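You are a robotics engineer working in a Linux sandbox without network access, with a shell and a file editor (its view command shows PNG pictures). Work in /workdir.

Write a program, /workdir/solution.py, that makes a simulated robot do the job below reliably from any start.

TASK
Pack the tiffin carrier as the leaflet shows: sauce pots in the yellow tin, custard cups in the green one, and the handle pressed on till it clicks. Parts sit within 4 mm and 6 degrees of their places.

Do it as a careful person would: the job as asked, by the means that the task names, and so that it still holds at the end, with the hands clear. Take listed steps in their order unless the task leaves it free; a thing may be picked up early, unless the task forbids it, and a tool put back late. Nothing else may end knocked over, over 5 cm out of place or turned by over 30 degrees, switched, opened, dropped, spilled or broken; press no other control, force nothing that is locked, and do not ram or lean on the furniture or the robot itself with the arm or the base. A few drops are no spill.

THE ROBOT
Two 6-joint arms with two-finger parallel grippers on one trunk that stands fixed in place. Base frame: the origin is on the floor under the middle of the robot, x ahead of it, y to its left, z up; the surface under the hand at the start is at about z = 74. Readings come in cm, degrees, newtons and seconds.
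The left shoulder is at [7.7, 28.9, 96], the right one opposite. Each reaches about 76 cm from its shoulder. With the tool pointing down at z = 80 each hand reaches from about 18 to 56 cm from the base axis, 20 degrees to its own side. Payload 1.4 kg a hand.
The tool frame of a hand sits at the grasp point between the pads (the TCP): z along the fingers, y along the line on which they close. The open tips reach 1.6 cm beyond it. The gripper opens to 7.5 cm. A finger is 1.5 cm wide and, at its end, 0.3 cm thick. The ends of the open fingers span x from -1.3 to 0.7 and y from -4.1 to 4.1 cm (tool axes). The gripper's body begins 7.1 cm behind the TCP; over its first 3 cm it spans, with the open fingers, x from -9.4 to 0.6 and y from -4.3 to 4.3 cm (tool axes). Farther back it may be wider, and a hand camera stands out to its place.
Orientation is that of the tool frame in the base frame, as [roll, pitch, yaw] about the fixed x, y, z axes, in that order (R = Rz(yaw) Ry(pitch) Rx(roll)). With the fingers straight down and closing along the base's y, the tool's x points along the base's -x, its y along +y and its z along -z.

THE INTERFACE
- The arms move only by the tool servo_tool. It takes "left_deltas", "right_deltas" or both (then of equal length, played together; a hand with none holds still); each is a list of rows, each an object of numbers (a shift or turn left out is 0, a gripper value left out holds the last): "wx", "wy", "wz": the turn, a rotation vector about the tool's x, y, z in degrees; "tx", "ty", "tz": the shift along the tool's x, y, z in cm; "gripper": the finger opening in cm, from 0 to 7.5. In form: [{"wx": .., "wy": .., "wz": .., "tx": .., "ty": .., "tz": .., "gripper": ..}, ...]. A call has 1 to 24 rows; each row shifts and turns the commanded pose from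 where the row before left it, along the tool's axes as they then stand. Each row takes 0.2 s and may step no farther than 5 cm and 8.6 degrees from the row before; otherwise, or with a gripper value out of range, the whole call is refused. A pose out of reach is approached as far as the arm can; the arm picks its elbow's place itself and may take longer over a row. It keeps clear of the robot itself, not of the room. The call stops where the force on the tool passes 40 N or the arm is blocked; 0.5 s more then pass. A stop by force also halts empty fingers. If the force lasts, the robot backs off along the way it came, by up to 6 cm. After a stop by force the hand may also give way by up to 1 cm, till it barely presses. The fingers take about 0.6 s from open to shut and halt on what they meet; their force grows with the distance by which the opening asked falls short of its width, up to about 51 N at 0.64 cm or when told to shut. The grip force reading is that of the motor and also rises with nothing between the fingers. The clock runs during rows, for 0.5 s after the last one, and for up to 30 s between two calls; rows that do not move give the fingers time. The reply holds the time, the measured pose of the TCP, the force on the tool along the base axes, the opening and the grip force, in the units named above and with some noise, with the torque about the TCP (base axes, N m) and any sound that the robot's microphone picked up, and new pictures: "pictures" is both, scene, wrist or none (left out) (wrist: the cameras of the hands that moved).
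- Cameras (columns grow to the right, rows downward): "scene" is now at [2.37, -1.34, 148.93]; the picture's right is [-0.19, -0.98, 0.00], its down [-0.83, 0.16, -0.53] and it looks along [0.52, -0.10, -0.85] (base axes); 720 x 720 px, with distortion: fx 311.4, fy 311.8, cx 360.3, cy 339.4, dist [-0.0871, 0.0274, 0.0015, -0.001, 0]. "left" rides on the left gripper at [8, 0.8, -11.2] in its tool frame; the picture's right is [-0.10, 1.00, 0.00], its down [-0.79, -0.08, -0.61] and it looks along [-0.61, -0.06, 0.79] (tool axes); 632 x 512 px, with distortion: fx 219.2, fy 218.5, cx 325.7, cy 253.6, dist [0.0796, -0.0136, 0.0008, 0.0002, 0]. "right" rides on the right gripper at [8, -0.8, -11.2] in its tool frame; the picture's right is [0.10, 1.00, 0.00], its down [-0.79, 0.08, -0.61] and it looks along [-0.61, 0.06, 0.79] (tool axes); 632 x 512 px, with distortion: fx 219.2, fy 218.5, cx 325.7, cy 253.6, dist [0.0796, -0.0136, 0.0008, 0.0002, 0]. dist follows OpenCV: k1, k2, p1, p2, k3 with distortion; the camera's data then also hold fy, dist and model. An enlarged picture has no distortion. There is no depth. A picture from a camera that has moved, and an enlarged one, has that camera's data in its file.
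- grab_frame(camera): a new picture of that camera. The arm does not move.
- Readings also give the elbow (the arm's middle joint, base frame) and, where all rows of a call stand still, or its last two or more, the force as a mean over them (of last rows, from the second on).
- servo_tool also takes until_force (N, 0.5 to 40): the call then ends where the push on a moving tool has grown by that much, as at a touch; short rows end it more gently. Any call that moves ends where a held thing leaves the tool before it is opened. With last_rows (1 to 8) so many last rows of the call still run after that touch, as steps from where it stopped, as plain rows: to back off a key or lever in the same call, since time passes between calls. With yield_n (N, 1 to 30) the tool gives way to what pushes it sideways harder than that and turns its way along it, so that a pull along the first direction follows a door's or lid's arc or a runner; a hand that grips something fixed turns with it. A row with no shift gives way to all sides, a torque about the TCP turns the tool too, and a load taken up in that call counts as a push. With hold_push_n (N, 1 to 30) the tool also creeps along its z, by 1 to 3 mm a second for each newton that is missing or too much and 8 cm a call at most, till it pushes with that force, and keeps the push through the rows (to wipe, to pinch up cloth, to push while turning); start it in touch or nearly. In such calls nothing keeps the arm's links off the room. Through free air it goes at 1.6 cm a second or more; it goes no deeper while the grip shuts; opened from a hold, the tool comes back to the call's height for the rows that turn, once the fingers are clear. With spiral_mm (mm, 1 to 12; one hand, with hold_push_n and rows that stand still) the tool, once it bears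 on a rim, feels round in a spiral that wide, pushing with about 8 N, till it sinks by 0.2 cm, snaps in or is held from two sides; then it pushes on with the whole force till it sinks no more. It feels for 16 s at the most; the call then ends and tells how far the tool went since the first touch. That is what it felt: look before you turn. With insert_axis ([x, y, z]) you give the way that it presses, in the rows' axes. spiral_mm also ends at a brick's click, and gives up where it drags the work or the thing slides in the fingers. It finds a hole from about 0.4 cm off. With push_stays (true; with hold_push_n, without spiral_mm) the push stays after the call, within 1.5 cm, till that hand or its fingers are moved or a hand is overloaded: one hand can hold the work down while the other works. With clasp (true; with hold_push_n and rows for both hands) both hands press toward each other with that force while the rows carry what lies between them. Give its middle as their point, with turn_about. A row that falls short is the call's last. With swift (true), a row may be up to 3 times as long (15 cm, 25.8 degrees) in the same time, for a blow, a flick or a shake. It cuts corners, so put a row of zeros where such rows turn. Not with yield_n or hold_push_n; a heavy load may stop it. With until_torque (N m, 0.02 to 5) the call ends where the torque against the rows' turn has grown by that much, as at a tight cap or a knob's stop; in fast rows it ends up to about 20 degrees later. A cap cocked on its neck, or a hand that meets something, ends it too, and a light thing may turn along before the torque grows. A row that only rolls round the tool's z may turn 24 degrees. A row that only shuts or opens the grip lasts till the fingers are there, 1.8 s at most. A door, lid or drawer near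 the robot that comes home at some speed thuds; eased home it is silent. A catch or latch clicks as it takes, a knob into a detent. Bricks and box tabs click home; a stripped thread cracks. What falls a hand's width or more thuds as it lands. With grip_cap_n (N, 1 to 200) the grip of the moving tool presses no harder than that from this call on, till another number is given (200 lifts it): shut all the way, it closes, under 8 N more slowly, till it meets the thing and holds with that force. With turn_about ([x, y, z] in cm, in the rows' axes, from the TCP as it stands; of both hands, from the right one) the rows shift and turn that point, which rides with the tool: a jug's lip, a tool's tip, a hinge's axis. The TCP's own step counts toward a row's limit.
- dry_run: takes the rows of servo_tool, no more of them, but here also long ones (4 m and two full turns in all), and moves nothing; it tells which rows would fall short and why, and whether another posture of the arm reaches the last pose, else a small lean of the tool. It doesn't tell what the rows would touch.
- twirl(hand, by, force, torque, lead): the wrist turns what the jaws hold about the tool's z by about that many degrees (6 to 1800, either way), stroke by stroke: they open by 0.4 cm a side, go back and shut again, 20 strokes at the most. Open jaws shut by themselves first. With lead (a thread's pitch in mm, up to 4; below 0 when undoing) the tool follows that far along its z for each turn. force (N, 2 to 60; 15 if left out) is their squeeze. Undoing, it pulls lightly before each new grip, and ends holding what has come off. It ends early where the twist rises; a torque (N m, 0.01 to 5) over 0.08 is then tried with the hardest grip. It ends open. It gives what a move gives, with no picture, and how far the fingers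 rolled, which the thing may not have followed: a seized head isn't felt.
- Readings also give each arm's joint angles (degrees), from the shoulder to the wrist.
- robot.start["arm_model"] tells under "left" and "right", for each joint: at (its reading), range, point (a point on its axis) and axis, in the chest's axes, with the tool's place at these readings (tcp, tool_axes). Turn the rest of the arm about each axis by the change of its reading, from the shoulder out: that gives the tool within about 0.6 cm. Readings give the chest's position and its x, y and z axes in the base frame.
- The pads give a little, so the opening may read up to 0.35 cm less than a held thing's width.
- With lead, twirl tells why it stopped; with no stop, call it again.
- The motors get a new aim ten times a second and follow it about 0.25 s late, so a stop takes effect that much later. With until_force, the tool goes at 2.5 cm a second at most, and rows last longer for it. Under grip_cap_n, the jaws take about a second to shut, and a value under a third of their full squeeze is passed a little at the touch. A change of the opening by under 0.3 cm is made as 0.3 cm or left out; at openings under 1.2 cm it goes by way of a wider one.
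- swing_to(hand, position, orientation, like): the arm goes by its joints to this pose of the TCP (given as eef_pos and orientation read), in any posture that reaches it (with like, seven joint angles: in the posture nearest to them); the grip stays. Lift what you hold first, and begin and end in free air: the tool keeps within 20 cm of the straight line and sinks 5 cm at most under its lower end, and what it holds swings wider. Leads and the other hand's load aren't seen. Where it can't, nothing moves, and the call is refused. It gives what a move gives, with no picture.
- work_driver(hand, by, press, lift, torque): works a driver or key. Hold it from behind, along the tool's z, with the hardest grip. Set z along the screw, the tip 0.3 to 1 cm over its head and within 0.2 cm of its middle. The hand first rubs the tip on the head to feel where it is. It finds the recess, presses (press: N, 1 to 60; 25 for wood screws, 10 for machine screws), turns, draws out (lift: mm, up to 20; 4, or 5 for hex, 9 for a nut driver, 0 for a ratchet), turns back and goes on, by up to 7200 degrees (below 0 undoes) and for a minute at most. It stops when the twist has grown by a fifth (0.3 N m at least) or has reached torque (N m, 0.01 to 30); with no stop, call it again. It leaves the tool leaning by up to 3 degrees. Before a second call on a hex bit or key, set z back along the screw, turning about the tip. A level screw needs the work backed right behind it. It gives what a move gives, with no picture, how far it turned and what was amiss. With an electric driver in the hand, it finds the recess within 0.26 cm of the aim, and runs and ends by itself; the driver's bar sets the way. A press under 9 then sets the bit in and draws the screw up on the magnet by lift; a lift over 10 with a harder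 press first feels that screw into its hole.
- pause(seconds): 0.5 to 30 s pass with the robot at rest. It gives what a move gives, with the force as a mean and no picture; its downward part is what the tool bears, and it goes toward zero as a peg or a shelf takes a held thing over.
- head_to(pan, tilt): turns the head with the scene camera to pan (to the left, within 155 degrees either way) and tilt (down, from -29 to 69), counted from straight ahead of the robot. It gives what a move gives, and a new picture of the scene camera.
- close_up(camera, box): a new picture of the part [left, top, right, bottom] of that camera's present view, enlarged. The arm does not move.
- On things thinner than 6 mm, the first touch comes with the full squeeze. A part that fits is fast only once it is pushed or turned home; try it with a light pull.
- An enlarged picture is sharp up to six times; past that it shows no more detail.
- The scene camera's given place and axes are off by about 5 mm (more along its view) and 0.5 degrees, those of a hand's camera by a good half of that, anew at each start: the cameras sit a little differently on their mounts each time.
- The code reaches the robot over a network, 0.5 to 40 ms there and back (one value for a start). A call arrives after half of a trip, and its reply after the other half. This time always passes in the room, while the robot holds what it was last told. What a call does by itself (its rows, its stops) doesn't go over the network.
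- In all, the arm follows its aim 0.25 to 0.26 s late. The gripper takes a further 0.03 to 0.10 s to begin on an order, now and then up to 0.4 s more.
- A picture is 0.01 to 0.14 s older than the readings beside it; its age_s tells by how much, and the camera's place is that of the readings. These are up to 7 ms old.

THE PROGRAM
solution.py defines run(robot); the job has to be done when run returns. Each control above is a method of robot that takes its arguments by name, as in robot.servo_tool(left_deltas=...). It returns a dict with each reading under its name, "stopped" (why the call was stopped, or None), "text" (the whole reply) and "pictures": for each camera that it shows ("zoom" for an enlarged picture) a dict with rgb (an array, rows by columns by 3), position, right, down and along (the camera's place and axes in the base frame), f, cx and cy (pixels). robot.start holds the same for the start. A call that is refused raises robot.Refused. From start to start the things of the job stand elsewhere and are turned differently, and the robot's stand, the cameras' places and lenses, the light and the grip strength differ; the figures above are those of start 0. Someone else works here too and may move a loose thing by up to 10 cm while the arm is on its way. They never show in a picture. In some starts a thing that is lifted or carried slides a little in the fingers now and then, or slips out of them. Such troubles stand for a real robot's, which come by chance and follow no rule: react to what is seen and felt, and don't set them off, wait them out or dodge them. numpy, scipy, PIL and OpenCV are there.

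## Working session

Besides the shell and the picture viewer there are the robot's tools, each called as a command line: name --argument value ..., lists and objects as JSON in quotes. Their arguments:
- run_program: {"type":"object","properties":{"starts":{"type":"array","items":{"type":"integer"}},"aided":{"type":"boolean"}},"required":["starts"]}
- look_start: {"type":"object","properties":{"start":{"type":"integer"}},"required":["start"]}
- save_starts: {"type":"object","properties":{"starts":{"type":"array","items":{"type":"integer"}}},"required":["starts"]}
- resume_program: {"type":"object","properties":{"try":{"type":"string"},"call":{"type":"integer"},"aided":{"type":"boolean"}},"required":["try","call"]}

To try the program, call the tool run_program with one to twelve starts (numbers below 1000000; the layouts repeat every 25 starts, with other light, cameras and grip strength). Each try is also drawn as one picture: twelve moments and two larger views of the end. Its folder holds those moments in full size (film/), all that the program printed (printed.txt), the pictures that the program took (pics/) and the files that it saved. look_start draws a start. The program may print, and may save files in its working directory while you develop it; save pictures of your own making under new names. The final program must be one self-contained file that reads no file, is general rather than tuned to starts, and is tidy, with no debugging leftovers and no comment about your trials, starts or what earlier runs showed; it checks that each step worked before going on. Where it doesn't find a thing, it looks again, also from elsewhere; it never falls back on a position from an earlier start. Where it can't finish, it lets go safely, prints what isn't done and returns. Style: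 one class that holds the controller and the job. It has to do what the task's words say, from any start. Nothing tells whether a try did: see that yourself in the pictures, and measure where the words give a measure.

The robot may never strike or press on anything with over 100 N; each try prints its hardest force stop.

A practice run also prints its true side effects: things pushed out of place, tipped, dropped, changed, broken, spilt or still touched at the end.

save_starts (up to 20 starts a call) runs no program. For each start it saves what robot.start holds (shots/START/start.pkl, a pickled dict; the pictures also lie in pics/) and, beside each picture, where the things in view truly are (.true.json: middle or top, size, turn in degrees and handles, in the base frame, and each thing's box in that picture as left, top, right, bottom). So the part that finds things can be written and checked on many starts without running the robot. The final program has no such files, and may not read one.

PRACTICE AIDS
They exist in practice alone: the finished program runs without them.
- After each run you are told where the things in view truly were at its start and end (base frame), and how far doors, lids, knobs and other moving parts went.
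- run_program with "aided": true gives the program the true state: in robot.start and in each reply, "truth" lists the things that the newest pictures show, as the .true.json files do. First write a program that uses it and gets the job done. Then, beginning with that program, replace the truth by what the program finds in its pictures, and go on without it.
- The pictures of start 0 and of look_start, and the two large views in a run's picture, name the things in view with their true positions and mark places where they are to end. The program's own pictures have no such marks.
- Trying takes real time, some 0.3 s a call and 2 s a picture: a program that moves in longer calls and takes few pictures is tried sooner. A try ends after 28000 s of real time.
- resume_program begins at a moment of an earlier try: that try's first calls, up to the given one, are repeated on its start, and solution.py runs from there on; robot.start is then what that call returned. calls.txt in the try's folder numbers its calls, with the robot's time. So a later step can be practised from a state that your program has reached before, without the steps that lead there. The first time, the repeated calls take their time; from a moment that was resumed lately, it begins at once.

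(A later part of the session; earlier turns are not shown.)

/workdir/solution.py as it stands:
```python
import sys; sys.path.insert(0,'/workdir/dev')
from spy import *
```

```bash
cd /workdir; ls; ls src dev; wc -l src/*; md5sum solution.py tiffin.py dev/solution_046.py; diff -r src src_bak045 | head -100
```

```text
__pycache__
build.sh
ctx
dev
lay
lg
mont.py
pics
runs
shots
sm
solution.py
src
src_bak025
src_bak026
src_bak029
src_bak034
src_bak038
src_bak042
src_bak045
start0
tiffin.py
dev:
__pycache__
bare.py
base.py
bundle.py
c1.py
c2.py
c3.py
c4.py
cal1.py
cal2.py
cal3.py
cal4.py
cover.py
d1.py
d3.py
dbg.py
ed.py
filled.py
force1.py
g1.py
g2.py
g3.py
g4.py
g5.py
g6.py
g7.py
g8.py
h1.py
h2.py
id1.py
id2.py
k1.py
k2.py
k3.py
k4.py
kin0.py
l1.py
m1.py
m2.py
n1.py
q1.py
q2.py
q3.py
q4.py
replay.py
resume.py
rubtest.py
s1.py
seats.py
solution_046.py
spy.py
st2.py
steps.py
t1.py
t2.py
t3.py
t4.py
t5.py
tiptest.py
v1.py
v2.py
v3.py
vis.py
w1.py
w2.py
wrapper.py

src:
1_geometry.py
2_shapes.py
3_matching.py
4_motion.py
5_seeing.py
6_planning.py
7_job.py
  150 src/1_geometry.py
  227 src/2_shapes.py
  215 src/3_matching.py
  306 src/4_motion.py
  337 src/5_seeing.py
  193 src/6_planning.py
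  422 src/7_job.py
 1850 total
63f8c70bc444adb1368c408c60311ae6  solution.py
51fd8d4ac23a5bc967e2c9c2bbc616be  tiffin.py
8fdc3268a453670fa3b7d229ba0bc295  dev/solution_046.py
diff -r src/7_job.py src_bak045/7_job.py
306,317d305
<     def measure_play(self, view):
<         """Finds the frame by its own edges and books its load anew, since a touch shifts tins on the rods."""
<         packed, frame = self.packed, self.places["frame"]
<         for name in packed:
<             self.unbook(name)
<         own, quality = self.resting_fit(view, "frame", frame, 8)
<         way = (inv(frame) @ own)[:3, 3] * [1, 1, 0]
<         moved = shift(way) if quality > 0.45 and norm(way) < 3 * LUG_PLAY else np.eye(4)
<         self.places["frame"] = frame @ moved
<         for name, place in packed.items():
<             self.book(name, inv(moved) @ place)
< 
319c307
<         """Measures how a part sits in the frame and in its tin; one that sits badly no longer counts as packed."""
---
>         """Measures how a part sits in the frame; one that sits badly no longer counts as packed."""
322,323d309
<         if name != "handle":
<             self.measure_play(view)
330,331d315
<         half_play = self.packed[HOLDER[KIND[name]]][:3, 3] * [0.5, 0.5, 0] if KIND[name] in HOLDER else 0.0
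<         distance = max(norm(offset + half_play), norm(offset - half_play))
333c317
<         most_distance = 0.3 if strict and name not in SEATS else 0.35
---
>         most_offset = 0.27 if strict and name not in SEATS else 0.35
335c319
<         if distance < most_distance and lean(found) < most_lean or name == "handle" and self.clicked():
---
>         if norm(offset) < most_offset and lean(found) < most_lean or name == "handle" and self.clicked():
```

```bash
cd /workdir; cat src/1_geometry.py src/2_shapes.py
```

```text
"""Packs the tiffin carrier in the leaflet's order and presses its handle on.

Lengths are in cm and angles in degrees. A pose is a 4 x 4 matrix. A part's own frame lies in the middle
of its underside, with z up and x along the line of the rods. The world is what the scene camera sees;
the hands' errors against it are estimated from the pictures as the job goes on.
"""
import contextlib
import itertools
import math

import cv2
import numpy as np
from numpy.linalg import inv, norm
from scipy.spatial import ConvexHull
from scipy.spatial.transform import Rotation

X, Y, Z = np.eye(3)

SIDE = {"left": 1, "right": -1}
UPPER_ARM, FOREARM, ELBOW_BEND, WRIST = 26.4, 25.224, 13.79, 7.4
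TCP_FROM_WRIST = np.array([4.4, 0.0, 16.64])
JOINT_MIN = np.array([-100.0, -80.0, 26.0, -87.0, 15.0, -118.0])
JOINT_MAX = np.array([100.0, 110.0, 165.0, 87.0, 165.0, 118.0])
STICK_SLIP = np.array([0.05, 0.08, 0.1, 0.3, 0.08, 0.08])
STIFFNESS = np.array([120.0, 120.0, 110.0, 20.0, 20.0, 17.0])  # N cm for a degree
PLATE_FRONT, PLATE_TOP, COLUMN_RADIUS = 15.5, 85.5, 6.5
STRETCHED = 55.0  # under this elbow angle, small moves grow rough
PARKED = np.array([-45.0, -14.0, 94.0, 82.0, 90.0, 0.0])

BASE_TOP, ROD_X, ROD_TOP, SLOT_X = 0.76, 6.8, 17.7, 2.65
TIN_FLOOR, TIN_RIM, LUG_BOTTOM, LUG_PLAY = 0.72, 5.0, 3.2, 0.15
BAR_Z, GRIP_Z, GRIP_RADIUS = 1.53, 4.75, 1.0
HANDLE_WEIGHT = 1.2  # N
SEATS = {"blue tin": 0.79, "yellow tin": 5.27, "green tin": 9.75, "lid": 14.12, "handle": 16.4}
PAD = np.array([-0.15, 0.0, 0.8])
SOFT_GRIP = {"pot": 15, "cup": 10}
ON_ITS_SIDE = {"pot": (82,), "cup": (61, 85), "handle": (88,)}
RIGHTING_STEP = 72
REGRASP_COST = 2.0
SIZE_ERROR = 0.005
CELL = 0.15  # of the view from above
STEPS = ("blue tin", "yellow tin", "first pot", "second pot", "green tin", "first cup", "second cup", "lid", "handle")
HOLDER = {"pot": "yellow tin", "cup": "green tin"}
TINS = ("blue tin", "yellow tin", "green tin")
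KIND = {"frame": "frame", "blue tin": "rice tin", "yellow tin": "tin", "first pot": "pot", "second pot": "pot",
        "green tin": "tin", "first cup": "cup", "second cup": "cup", "lid": "lid", "handle": "handle",
        "peg board": "board"}


# ---------------------------------------------------------------- poses and the arms' geometry

def unit(v):
    return v / norm(v, axis=-1, keepdims=True)


def pose(rotation, position=(0, 0, 0)):
    m = np.eye(4)
    m[:3, :3], m[:3, 3] = rotation, position
    return m


def shift(v):
    return pose(np.eye(3), v)


def turn(axis, degrees):
    return pose(cv2.Rodrigues(axis * math.radians(degrees))[0])


def apply(m, points):
    return points @ m[:3, :3].T + m[:3, 3]


def change(a, b, point=np.zeros(3)):
    """Shift of a body's point and turn of the body, in world axes, from pose a to pose b."""
    spin = Rotation.from_matrix(b[:3, :3] @ a[:3, :3].T).as_rotvec(degrees=True)
    return np.r_[apply(b, point) - apply(a, point), spin]


def changed(a, step, point=np.zeros(3)):
    """The pose that lies this change away from a."""
    pivot = apply(a, point)
    return shift(pivot + step[:3]) @ turn(step[3:], 1) @ shift(-pivot) @ a


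def yaw(m):
    return math.degrees(math.atan2(m[1, 0], m[0, 0]))


def lean(m):
    return math.degrees(math.acos(min(1.0, max(-1.0, m[2, 2]))))


def tipped(m):
    """The lean of a thing that is too far over to fall back on its base, else 0."""
    return lean(m) if lean(m) > 40 else 0.0


def shoulder(hand):
    return np.array([6.0, 30.0 * SIDE[hand], 96.0])


def forward(hand, q):
    """The tool's pose at the joint angles q."""
    side = SIDE[hand]
    angles = np.radians([q[1], q[1] + q[2] - ELBOW_BEND, q[1] + q[2] + q[3]])
    links = np.array([UPPER_ARM, FOREARM, WRIST])
    wrist = [2 + links @ np.sin(angles), 0, links @ np.cos(angles)]
    return (shift(shoulder(hand)) @ turn(Z, -side * q[0]) @ shift(wrist) @ turn(Y, q[1] + q[2] + q[3])
            @ turn(X, side * (90 - q[4])) @ turn(Z, -side * q[5]) @ shift(TCP_FROM_WRIST))


def backward(hand, tool):
    """The elbow-up joint angles for a tool pose, regardless of their limits; None where it is out of reach."""
    side = SIDE[hand]
    x, y, z = apply(tool, -TCP_FROM_WRIST) - shoulder(hand)
    azimuth = math.degrees(math.atan2(y, x))
    r = turn(Z, -azimuth) @ tool
    pitch = math.atan2(r[0, 2], r[2, 2]) % (2 * math.pi)
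    out, up = math.hypot(x, y) - 2 - WRIST * math.sin(pitch), z - WRIST * math.cos(pitch)
    cosine = (out ** 2 + up ** 2 - UPPER_ARM ** 2 - FOREARM ** 2) / (2 * UPPER_ARM * FOREARM)
    if abs(cosine) > 1:
        return None
    elbow = math.acos(cosine)
    upper = math.atan2(out, up) - math.atan2(FOREARM * math.sin(elbow), UPPER_ARM + FOREARM * cosine)
    upper, elbow, pitch, swing, roll = np.degrees(
        [upper, elbow, pitch, math.asin(np.clip(-r[1, 2], -1, 1)), math.atan2(r[1, 0], r[1, 1])])
    elbow += ELBOW_BEND
    return np.array([-side * azimuth, upper, elbow, pitch - upper - elbow, 90 - side * swing, -side * roll])


def link_poses(hand, q):
    """The poses of the upper arm and of the forearm, each with its z along it."""
    upper = shift(shoulder(hand)) @ turn(Z, -SIDE[hand] * q[0]) @ shift(2 * X) @ turn(Y, q[1])
    return upper, upper @ shift(UPPER_ARM * Z) @ turn(Y, q[2] - ELBOW_BEND)


def motor_gap(hand, tool, cloud):
    """The gap between a cloud of points and the wrist's motor, which stands out on the arm's outer side."""
    wrist = apply(tool, -TCP_FROM_WRIST)
    reach = wrist - shoulder(hand)
    offsets = cloud - (wrist + 6 * unit(Z * (reach @ tool[:3, 2]) - reach * tool[2, 2]))
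    return math.sqrt(np.einsum("ij,ij->i", offsets, offsets).min(initial=math.inf)) - 5


def dead_band(q):
    """About how far a joint's aim has to be turned back before friction lets the joint follow."""
    return np.array([0.62, 1.6 + 0.9 * math.sin(math.radians(q[1])), 1.8, 1.3, 1.2, 1.0])


# ---------------------------------------------------------------- models of the parts and of the hand
# An edge sample is a row of: point (3), tangent (3), radius of the rod whose outline it is, contrast
# (-1: brighter inside, 1: darker inside, 0: either) and where it shows (1: near side, -1: far side, 0: both).

def ring(radius, z, count, x=0.0, contrast=0, side=0, rounding=0.0):
    angles = (np.arange(count) + 0.5) * 2 * np.pi / count
    out = np.c_[np.cos(angles), np.sin(angles), np.zeros(count)]
    return np.c_[radius * out + [x, 0, z], np.cross(Z, out), np.tile([rounding, contrast, side], (count, 1))]


def line(a, b, count, contrast=0, radius=0.0):
    a, b = np.array(a, float), np.array(b, float)
    share = (np.arange(count)[:, None] + 0.5) / count
    return np.c_[a + share * (b - a), np.tile(np.r_[unit(b - a), radius, contrast, 0], (count, 1))]


def polyline(corners, counts, contrast=0):
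    return np.vstack([line(a, b, count, contrast) for a, b, count in zip(corners, corners[1:], counts)])


def flanks(a, b, radius, count, contrast=0):
    return np.vstack([line(a, b, count, contrast, radius), line(b, a, count, contrast, radius)])


def hoops(radius, heights, x=0.0, count=None):
    return np.vstack([ring(radius, z, count or int(14 * radius) + 4, x)[:, :3] for z in heights])


def lattice(xs, ys, zs):
    return np.array(list(itertools.product(xs, ys, zs)), float)


def solid(points):
    """The planes that bound the points' convex hull."""
    return np.unique(np.round(ConvexHull(points).equations, 4), axis=0)


def drum(radius, bottom, top, x=0.0):
    return hoops(radius, (bottom, top), x, 24 if radius > 3 else 12)


def shape(edges, pieces, cloud, symmetry=180, bowls=()):
    """Edges to match, convex pieces that hide things (bowls: those open on top) and a cloud to keep clear of."""
    cloud = np.vstack(cloud)
    centre = (cloud.min(0) + cloud.max(0)) / 2
    return {"edges": np.vstack(edges), "pieces": pieces, "solids": [solid(piece) for piece in pieces], "bowls": bowls,
            "cloud": cloud, "centre": centre, "size": norm(cloud - centre, axis=1).max(),
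            "turns": range(0, 360, symmetry)}


def resting(model, spot, heading, tilt, axis=Y):
    """The pose of a thing that touches a level surface with its middle over a spot, tipped about one of its axes."""
    place = turn(Z, heading) @ turn(axis, tilt) @ shift(-model["centre"])
    return shift(spot - Z * apply(place, np.vstack(model["pieces"]))[:, 2].min()) @ place


def moved_edges(m, edges):
    return np.c_[apply(m, edges[:, :3]), edges[:, 3:6] @ m[:3, :3].T, edges[:, 6:]]


def assembly(parts):
    """One shape made of several, given as pairs of shape and pose."""
    pieces, bowls = [], []
    for model, place in parts:
        bowls += [len(pieces) + index for index in model["bowls"]]
        pieces += [apply(place, piece) for piece in model["pieces"]]
    return shape([moved_edges(place, model["edges"]) for model, place in parts], pieces,
                 [apply(place, model["cloud"]) for model, place in parts], bowls=bowls)


def tin_shape(divided, covered=False):
    edges = [flanks([0, 0, 0.8], [0, 0, 4.4], 5.5, 8)]
    if covered:
        edges += [ring(5.53, 4.79, 50, contrast=1, side=1), ring(5.49, 4.97, 50, contrast=-1, side=1)]
    else:
        edges += [ring(5.23, 4.72, 70, contrast=-1, side=-1), ring(5.3, 5.02, 70, contrast=-1, side=1),
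                  ring(5.53, 4.85, 50, side=1), ring(5.5, 4.98, 50, side=-1), ring(5.5, 0.52, 40, side=1)]
    pieces, cloud = [drum(5.35, 0.5, 4.87)], [hoops(5.5, (0.5, 2, 3.5, 5)), hoops(5.2, (2, 3.5, 5))]
    for s in (-1, 1):
        edges += [ring(1.1, 4.22, 24, s * ROD_X), ring(0.43, 4.22, 16, s * ROD_X, contrast=1),
                  ring(1.1, 3.24, 12, s * ROD_X, side=1)]
        pieces.append(drum(1.1, 3.24, 4.22, s * ROD_X))
        cloud.append(hoops(1.1, (3.2, 4.2), s * ROD_X))
        if divided:
            edges.append(line([0.14 * s, -4.9 * s, 3.2], [0.14 * s, 4.9 * s, 3.2], 20, contrast=-1))
            cloud.append(lattice([0.14 * s], np.linspace(-5, 5, 21), (2, 3.2)))
    return shape(edges, pieces, cloud, bowls=[] if covered else [0])


def frame_shape():
    edges, pieces = [ring(5.4, BASE_TOP, 70, contrast=-1)], [drum(5.38, 0, BASE_TOP)]
    cloud = [hoops(radius, [BASE_TOP]) for radius in (1.5, 3.5, 5.4)]
    for s in (-1, 1):
        tab = np.array([[5.6, -1.07, 0.62], [7.87, -1.07, 0.62], [7.87, 1.07, 0.62], [5.6, 1.07, 0.62]]) * [s, s, 1]
        edges += [polyline(tab, (6, 6, 6), contrast=-1), ring(0.2, 17.6, 8, s * ROD_X, side=-1),
                  flanks([s * ROD_X, 0, 1.2], [s * ROD_X, 0, 14], 0.27, 24),
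                  flanks([s * ROD_X, 0, 14], [s * ROD_X, 0, 17.3], 0.27, 12)]
        pieces += [drum(0.25, 0, 17.6, s * ROD_X), np.vstack([tab * [1, 1, 0], tab * [1, 1, 0.95]])]
        cloud += [tab * [1, 1, 0], hoops(0.3, np.linspace(0.5, ROD_TOP, 36), s * ROD_X, 4)]
    return shape(edges, pieces, cloud)


def pot_shape():
    edges = [ring(2.0, 2.9, 40, side=1), ring(2.1, 2.85, 40, side=-1), ring(1.81, 0.05, 40),
             ring(2.1, 2.1, 30), flanks([0, 0, 2.2], [0, 0, 2.75], 2.1, 4),
             flanks([0, 0, 0.2], [0, 0, 2], 1.87, 6)]
    return shape(edges, [drum(2.05, 2.2, 2.8), drum(1.75, 0, 2.2)], [hoops(2.1, (0, 1.5, 2.9)), hoops(1, [2.9])], 15)


def cup_shape():
    belly = ring(1.3, 0.95, 30, side=1, rounding=0.66)
    edges = [ring(2.11, 2.7, 50), ring(1.95, 2.7, 40, side=1), ring(1.9, 2.32, 40, side=-1),
             ring(2.08, 2.44, 36, contrast=-1, side=1), ring(2.08, 2.05, 36, contrast=1, side=1), ring(1.46, 0, 30),
             belly, belly * [1, 1, 1, -1, -1, -1, 1, 1, 1], flanks([0, 0, 1.2], [0, 0, 2.6], 2.06, 6)]
    foot, knee, rim = (hoops(radius, [z], count=16) for radius, z in ((1.42, 0.03), (1.9, 0.9), (2.0, 2.65)))
    cloud = [hoops(2.1, (0, 1.5, 2.7)), hoops(1, [2.7])]
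    return shape(edges, [np.vstack([knee, rim]), np.vstack([foot, knee])], cloud, 15, bowls=[0])


def lid_shape():
    edges = [ring(5.52, 0.88, 90, contrast=-1), ring(5.51, 0.62, 60, contrast=-1, side=1),
             ring(1.04, 3.02, 24, contrast=1, side=-1), ring(1.04, 1.37, 24, contrast=1, side=1),
             flanks([0, 0, 1.5], [0, 0, 2.9], 1.04, 6)]
    cloud = [hoops(5.5, (0, 0.9)), hoops(3.5, [1.0]), hoops(1.05, (1.5, 3.2))]
    return shape(edges, [drum(0.9, 1, 3.1), np.vstack([drum(5.4, 0.1, 0.8), drum(1, 1, 1.25)])], cloud, 15)


def handle_shape():
    length, width, under, over = 7.65, 0.85, BAR_Z - 0.15, BAR_Z + 0.15
    along = shift(Z * GRIP_Z) @ turn(Y, 90)
    edges = [flanks([-3.75, 0, GRIP_Z], [3.75, 0, GRIP_Z], GRIP_RADIUS, 14)]
    pieces = [lattice((-length, length), (-width, width), (under, over)),
              apply(along, drum(GRIP_RADIUS - 0.03, -4.05, 4.05))]
    cloud = [lattice(np.linspace(-length, length, 31), (-width, width), (under, over)),
             apply(along, hoops(GRIP_RADIUS, np.linspace(-4, 4, 13), count=12))]
    for s in (-1, 1):
        edges += [line([-length, s * width, z], [length, s * width, z], 14) for z in (under, over)]
        edges += [line([s * length, -width, z], [s * length, width, z], 3) for z in (under, over)]
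        end = moved_edges(along, ring(0.8, s * 4.03, 10))
        wire = np.array([[5.67, 0, 1.8], [5.67, 0, 3.66], [5.52, 0, 4.2], [5.12, 0, 4.6], [4.58, 0, GRIP_Z],
                         [4.1, 0, GRIP_Z]]) * [s, 1, 1]
        edges += [flanks(a, b, 0.26, count) for a, b, count in zip(wire, wire[1:], (8, 2, 2, 2, 2))]
        edges += [end, ring(0.79, -0.02, 20, s * ROD_X), flanks([s * ROD_X, 0, 0.15], [s * ROD_X, 0, 1.3], 0.79, 5)]
        pieces.append(drum(0.76, 0, under, s * ROD_X))
        cloud += [hoops(0.8, (0, 0.7), s * ROD_X), wire, lattice([5.67 * s], [0], (2.4, 3))]
    return shape(edges, pieces, cloud)


def board_shape():
    top = np.array([[8.5, -2.5, 1], [8.5, 2.5, 1], [-8.5, 2.5, 1], [-8.5, -2.5, 1], [8.5, -2.5, 1]])
    edges = [polyline(top, (10, 30, 10, 30))]
    edges += [flanks([s * ROD_X, 0, 1.1], [s * ROD_X, 0, 2.2], 0.25, 4) for s in (-1, 1)]
    cloud = [lattice(np.linspace(-8.5, 8.5, 35), np.linspace(-2.5, 2.5, 11), [1]), top * [1, 1, 0]]
    cloud += [hoops(0.25, (1.6, 2.3), s * ROD_X) for s in (-1, 1)]
    return shape(edges, [lattice((-8.5, 8.5), (-2.5, 2.5), (0, 0.95))], cloud)


def finger_outline(opening):
    """The edges of both fingers as the hand's camera sees them, in the tool's frame."""
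    corners = np.array([[-4.47, 0.19, -2.86], [-1.63, 0, 0.29], [-0.44, 0, 1.6], [0.53, 0.03, 1.6], [0.6, 0.27, 1.6],
                        [0.62, 0.74, -1.15], [0.62, 1.79, -3.63]]) + Y * opening / 2
    edges = [polyline(corners * [1, s, 1], (14, 7, 4, 3, 10, 14)) for s in (-1, 1)]
    return shape(edges, [], [corners, corners * [1, -1, 1]])


def hand_pieces(hand, opening):
    """Corners of the convex pieces of a hand: the fingers' sections, body, wrist, camera stalk and camera."""
    sections = [(1.6, -0.44, 0.3), (-1.15, -2.9, 0.75), (-4, -6.3, 2.0), (-5, -9, 2.3), (-7.1, -9.4, 2.3)]
    layers = [lattice((back, 0.6), (opening / 2, opening / 2 + thick), [z]) for z, back, thick in sections]
    pieces = [np.vstack(pair) * [1, s, 1] for s in (-1, 1) for pair in zip(layers, layers[1:])]
    y = 0.8 * SIDE[hand]
    return pieces + [lattice((-9.4, 0.6), (-4.3, 4.3), (-10.5, -7.1)), hoops(4.2, (-28, -10.5), -4.4, 10),
                     lattice((-1, 7), (y - 0.7, y + 0.7), (-13, -11.3)),
                     lattice((6.4, 10), (y - 1.6, y + 1.6), (-13.3, -9.7))]


def pinch(x, y, lowest, heading, tilt):
    """A tool pose with its pads over (x, y), its tips down to lowest and its fingers leaning towards heading."""
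    tool = turn(Z, heading) @ turn(Y, 180 - tilt)
    pad = apply(tool, PAD)
    tip = apply(tool, np.array([[-0.44, 0, 1.6], [0.6, 0, 1.6]]))[:, 2].min()
    return shift([x - pad[0], y - pad[1], lowest - tip]) @ tool


def grasp_of(tool, width, play, force, cost):
    """A way to hold a part: the tool's pose in the part's frame, the width held and the fingers' play on each side."""
    return {"tool": tool, "width": width, "play": play, "force": force, "cost": cost}


def handle_grasp(roll, tilt):
    tool = shift(Z * GRIP_Z) @ turn(X, roll) @ pinch(0, 0, -0.55, 0, tilt)
    return grasp_of(tool, 2 * GRIP_RADIUS, 0.6, 200, abs(roll) / 60 + tilt / 25)


def righting_grasps(kind):
    """The ways to hold a tipped pot or cup across its axis, from all round, with the pads clear of the table."""
    return [grasp_of(shift(Z * (1.5 + 0.6 * math.cos(math.radians(angle)))) @ turn(Y, 180 - angle) @ shift(-PAD),
                     4.2, 0.7, SOFT_GRIP[kind], 0) for angle in range(-180, 180, 6)]


def grasps(kind):
    """The ways to hold a kind of part."""
    def wall(lowest, cost):
        return [grasp_of(turn(Z, -s * (8 + angle)) @ pinch(0, s * 5.35, lowest, 0, tilt), 0.3, 0.9, 200,
                         cost + tilt / 25 + abs(angle) / 25)
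                for s in (-1, 1) for angle in (0, 25, 50, -35, -60) for tilt in (0, 10, 20, 30, 40)]

    tilts = (-8, 0, 8, 16, 25, 35, 45, 52)
    if kind == "rice tin":
        return wall(3.7, 0)
    if kind == "tin":
        return wall(2.6, 2) + [grasp_of(pinch(0, 0, 1.5, 90, tilt), 0.3, 1.0, 200, abs(tilt - 15) / 25)
                               for tilt in (0, 8, 16, 25, 35, 45)]
    if kind in ("pot", "cup"):
        lowest = 1.45 if kind == "pot" else 1.25
        return [grasp_of(pinch(0, 0, lowest, 0, tilt), 4.2, 0.7, SOFT_GRIP[kind], (tilt / 22) ** 2) for tilt in tilts]
    if kind == "lid":
        return [grasp_of(pinch(0, 0, 1.6, 0, tilt), 2.1, 1.0, 40, abs(tilt - 10) / 25) for tilt in tilts]
    if kind == "frame":
        return [grasp_of(pinch(ROD_X, 0, 12.5, heading, tilt), 0.6, 1.2, 200, abs(tilt - 16) / 25)
                for heading in (-90, 90) for tilt in (8, 16, 25, 35)]
    by_the_bar = [grasp_of(shift(Z * BAR_Z) @ turn(X, roll) @ pinch(0, 0, -0.5, 0, tilt), 0.3, 0.7, 200, 3 + tilt / 25)
                  for roll in (-90, 90) for tilt in (0, 15, 30, 45)]
    return [handle_grasp(roll, tilt) for size in (0, 30, 60, 70, 80, 90, 105, 120) for roll in {-size, size}
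            for tilt in (0, 15, 30, 45)] + by_the_bar
```

```bash
cd /workdir; cat src/3_matching.py
```

```text
# ---------------------------------------------------------------- matching models with pictures

def picture_pose(picture):
    return pose(np.c_[picture["right"], picture["down"], picture["along"]], picture["position"])


def pixels(picture, points):
    """Where points, given in the camera's frame, show in the picture."""
    depth = np.maximum(points[..., 2], 0.1)
    x, y = points[..., 0] / depth, points[..., 1] / depth
    if picture.get("dist") is not None:
        k1, k2, p1, p2, k3 = picture["dist"]
        r2 = x * x + y * y
        gain = 1 + r2 * (k1 + r2 * (k2 + r2 * k3))
        x, y = x * gain + 2 * p1 * x * y + p2 * (r2 + 2 * x * x), y * gain + p1 * (r2 + 2 * y * y) + 2 * p2 * x * y
    return np.stack([picture["f"] * x + picture["cx"], picture.get("fy", picture["f"]) * y + picture["cy"]], -1)


def sample(image, uv):
    uv = uv.astype(np.float32)
    return cv2.remap(image, uv[..., 0], uv[..., 1], cv2.INTER_LINEAR, borderMode=cv2.BORDER_REPLICATE)


def view_of(picture, name, camera):
    """An undistorted picture, smoothed for finding edges, with its camera's name and pose in the world."""
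    image = cv2.GaussianBlur(picture["rgb"].astype(np.float32), (0, 0), 0.9)
    return {"image": image, "name": name, "camera": camera, **{key: picture[key] for key in ("f", "cx", "cy")}}


def stitch(pictures):
    """One picture made of close-ups that were taken from the same camera pose."""
    f = pictures[0]["f"]
    lows = np.array([-np.array([p["cx"], p["cy"]]) * f / p["f"] for p in pictures])
    highs = lows + [(np.array(p["rgb"].shape[1::-1]) - 1) * f / p["f"] for p in pictures]
    size = (highs.max(0) - lows.min(0)).astype(int)
    rgb = None
    for picture, low in zip(pictures, lows - lows.min(0)):
        warp = np.c_[np.eye(2) * f / picture["f"], low]
        border = cv2.BORDER_REPLICATE if rgb is None else cv2.BORDER_TRANSPARENT
        rgb = cv2.warpAffine(picture["rgb"], warp, tuple(size), dst=rgb, borderMode=border)
    return {"rgb": rgb, "f": f, "cx": -lows[:, 0].min(), "cy": -lows[:, 1].min()}


def hidden(points, eye, model):
    """Which points a model hides from the eye, both given in the model's frame; a camera's own housing hides none."""
    out = np.zeros(len(points), bool)
    way, far = unit(eye - points), norm(eye - points, axis=1)
    for index, planes in enumerate(model["solids"]):
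        if (planes[:, :3] @ eye + planes[:, 3]).max() < 1.5:
            continue
        rate = way @ planes[:, :3].T
        crossing = -(points @ planes[:, :3].T + planes[:, 3] + 0.03) / np.where(abs(rate) < 1e-9, 1e-9, rate)
        leave = np.where(rate >= 0, crossing, np.inf)
        enter = np.maximum(np.where(rate < 0, crossing, -np.inf).max(1), 0)
        hit = np.minimum(leave.min(1), far) - enter > 0.05
        if index in model["bowls"]:
            hit &= (enter > 0) | (planes[leave.argmin(1), 2] < 0.99)
        out |= hit
    return out


def unhidden(eye, points, blockers):
    """Which world points lie behind none of the blockers, pairs of model and pose."""
    ok, rays = np.ones(len(points), bool), unit(points - eye)
    for model, place in blockers:
        offset = apply(place, model["centre"]) - eye
        near = ok & (offset @ offset - (rays @ offset) ** 2 < (model["size"] + 0.5) ** 2)
        if near.any():
            back = inv(place)
            ok[near] = ~hidden(apply(back, points[near]), apply(back, eye), model)
    return ok


def in_sight(view, points, blockers):
    """Which world points lie inside the picture and behind none of the blockers."""
    seen = apply(inv(view["camera"]), points)
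    uv = pixels(view, seen)
    ok = (seen[:, 2] > 1) & (uv > 3).all(1) & (uv < np.array(view["image"].shape[1::-1]) - 4).all(1)
    ok[ok] = unhidden(view["camera"][:3, 3], points[ok], blockers)
    return ok


def outline(view, model, place, blockers=()):
    """The model's edge samples that show in the view: world points, pixels, normals in the picture, contrasts."""
    edges = model["edges"]
    tangents, radii = edges[:, 3:6], edges[:, 6:7]
    to_eye = apply(inv(place), view["camera"][:3, 3]) - edges[:, :3]
    across = to_eye - tangents * (to_eye * tangents).sum(1, keepdims=True)
    share = np.clip(radii / norm(across, axis=1, keepdims=True), 0, 1)
    across = unit(across)
    outward = share * across + np.sqrt(1 - share ** 2) * np.cross(tangents, across)
    points = apply(place, edges[:, :3] + radii * outward)
    ok = edges[:, 8] * (np.cross(tangents, Z) * to_eye).sum(1) >= 0
    ok[ok] = in_sight(view, points[ok], [(model, place), *blockers])
    points, to_camera = points[ok], inv(view["camera"])
    uv = pixels(view, apply(to_camera, points))
    ahead = pixels(view, apply(to_camera, points + 0.01 * tangents[ok] @ place[:3, :3].T))
    return points, uv, unit(ahead - uv + 1e-9)[:, ::-1] * [-1, 1], edges[ok, 7]


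def edge_strength(gradient, contrast):
    return np.where(contrast != 0, np.maximum(contrast * gradient.mean(-1), 0), np.sqrt((gradient ** 2).mean(-1)))


def nearest_edges(view, uv, normals, contrasts, reach):
    """For each sample, the offset along its normal to the likeliest edge within reach pixels, and a weight."""
    offsets = np.arange(-reach - 2, reach + 3)
    rays = uv[:, None] + offsets[:, None] * normals[:, None]
    sideways = normals[:, None, ::-1] * [1.5, -1.5]
    profile = sum(sample(view["image"], rays + s * sideways) for s in (-1, 0, 1)) / 3
    strength = edge_strength((profile[:, 2:] - profile[:, :-2]) / 2, contrasts[:, None])
    before, peak, after = strength[:, :-2], strength[:, 1:-1], strength[:, 2:]
    weight = np.where((peak >= before) & (peak > after) & (peak > 2), peak / (peak + 8), 0)
    best = np.arange(len(uv)), (weight * np.exp(-(offsets[2:-2] / reach) ** 2)).argmax(1)
    fraction = 0.5 * (before - after)[best] / np.minimum((before - 2 * peak + after)[best], -1e-6)
    return offsets[2:-2][best[1]] + np.clip(fraction, -0.5, 0.5), weight[best]


def slide(view, model, place, radius, blockers=()):
    """Slides the model across the view, by up to radius, to where its outline meets the most edges."""
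    _, uv, normals, contrasts = outline(view, model, place, blockers)
    if not len(uv):
        return place
    ray = apply(inv(view["camera"]) @ place, model["centre"])
    reach = radius * view["f"] / max(ray[2], 1)
    step = max(2, round(reach / 22))
    steps = np.arange(-round(reach / step), round(reach / step) + 1) * step
    if step not in view:
        view[step] = np.gradient(cv2.GaussianBlur(view["image"], (0, 0), 0.6 * step), axis=(0, 1))
    down, right = view[step]
    score = np.zeros((len(steps), len(steps)))
    for (u, v), normal, contrast in zip(np.round(uv).astype(int), normals, contrasts):
        window = np.ix_(np.clip(v + steps, 0, down.shape[0] - 1), np.clip(u + steps, 0, down.shape[1] - 1))
        strength = edge_strength(normal[0] * right[window] + normal[1] * down[window], contrast)
        score += strength / (strength + 10 / step)
    row, column = np.unravel_index(score.argmax(), score.shape)
    moved = np.array([steps[column], steps[row], 0]) * ray[2] / view["f"]
    return shift(view["camera"][:3, :3] @ moved) @ place


def fit(view, model, guess, spread, blockers=(), reaches=(10, 7, 5, 3, 3), start=None):
    """Fits the model's edges to the view, near a guess whose six errors have the given spread.

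    Blur makes a thing look a little larger or smaller than it is, so its size is a seventh unknown.
    Returns the pose, the share of edge samples that were met and the information that the view holds on the pose.
    """
    place = guess if start is None else start
    prior = np.diag(1 / np.r_[spread, SIZE_ERROR] ** 2)
    for reach in reaches:
        points, uv, normals, contrasts = outline(view, model, place, blockers)
        if len(points) < 20:
            return guess, 0.0, np.zeros((6, 6))
        offsets, weights = nearest_edges(view, uv, normals, contrasts, reach)
        seen = apply(inv(view["camera"]), points)
        slope = np.c_[normals, -(normals * seen[:, :2]).sum(1) / seen[:, 2]] * view["f"] / seen[:, 2:]
        slope = slope @ view["camera"][:3, :3].T
        levers = points - apply(place, model["centre"])
        jacobian = np.c_[slope, np.radians(np.cross(levers, slope)), (levers * slope).sum(1)]
        pull, step = prior @ np.r_[change(place, guess, model["centre"]), 0], np.zeros(7)
        for scale in (reach / 2, reach / 4, reach / 5):
            trust = weights / (1 + ((offsets - jacobian @ step) / scale) ** 2) ** 2 / (reach / 3) ** 2
            information = jacobian.T @ (trust[:, None] * jacobian)
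            step = np.linalg.solve(information + prior, jacobian.T @ (trust * offsets) + pull)
        place = changed(place, step[:6], model["centre"])
    information -= np.outer(information[6], information[6]) / (information[6, 6] + prior[6, 6])
    met = (abs(offsets - jacobian @ step) < 1.2) & (weights > 0.2)
    return place, met.sum() / max(len(met), 45), information[:6, :6]


def best_fit(view, model, guess, spread, radius, blockers, tries):
    """The best of several fits that start at various poses within a radius of the guess."""
    scale = view["f"] / norm(apply(guess, model["centre"]) - view["camera"][:3, 3])
    reaches = [reach for reach in (22, 15, 10) if reach <= 0.5 * radius * scale] + [7, 5, 3, 3]
    best, scatter = fit(view, model, guess, spread, blockers, reaches), np.random.default_rng(0)
    for attempt in range(tries):
        if best[1] > 0.75:
            break
        around, share, slack = (best[0], 0.2, 0.4) if attempt % 2 else (guess, 0.5 if attempt else 0, 1)
        start = changed(around, scatter.normal(0, np.multiply(spread, share)), model["centre"])
        if attempt % 4 < 2:
            start = slide(view, model, start, slack * radius, blockers)
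        best = max(best, fit(view, model, guess, spread, blockers, reaches, start), key=lambda found: found[1])
    return best


def agreement(view, model, place, blockers=()):
    """How well the model's edges lie on edges of the view, from 0 to 1, without any fitting."""
    _, uv, normals, contrasts = outline(view, model, place, blockers)
    if len(uv) < 20:
        return 0.0
    offsets, weights = nearest_edges(view, uv, normals, contrasts, 4)
    return np.mean(weights * np.exp(-(offsets / 3) ** 2))


def peaks(score, apart, count):
    """Rows and columns of the highest maxima of a score that lie apart from each other."""
    score = score.copy()
    for _ in range(count):
        row, column = np.unravel_index(score.argmax(), score.shape)
        yield row, column
        cv2.circle(score, (int(column), int(row)), int(apart), float(score.min()), -1)


def circle_score(image, radius):
    """For each pixel, how much of a circle of this radius around it lies on edges."""
    down, across = np.gradient(cv2.GaussianBlur(image, (0, 0), 1.0), axis=(0, 1))
    score = np.zeros(image.shape[:2], np.float32)
    for angle in np.linspace(0, np.pi, 18, endpoint=False):
        c, s = math.cos(angle), math.sin(angle)
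        strength = np.sqrt(((c * down + s * across) ** 2).mean(-1))
        for sign in (-1, 1):
            score += np.roll(strength / (strength + 6), (round(sign * radius * c), round(sign * radius * s)), (0, 1))
    return score
```

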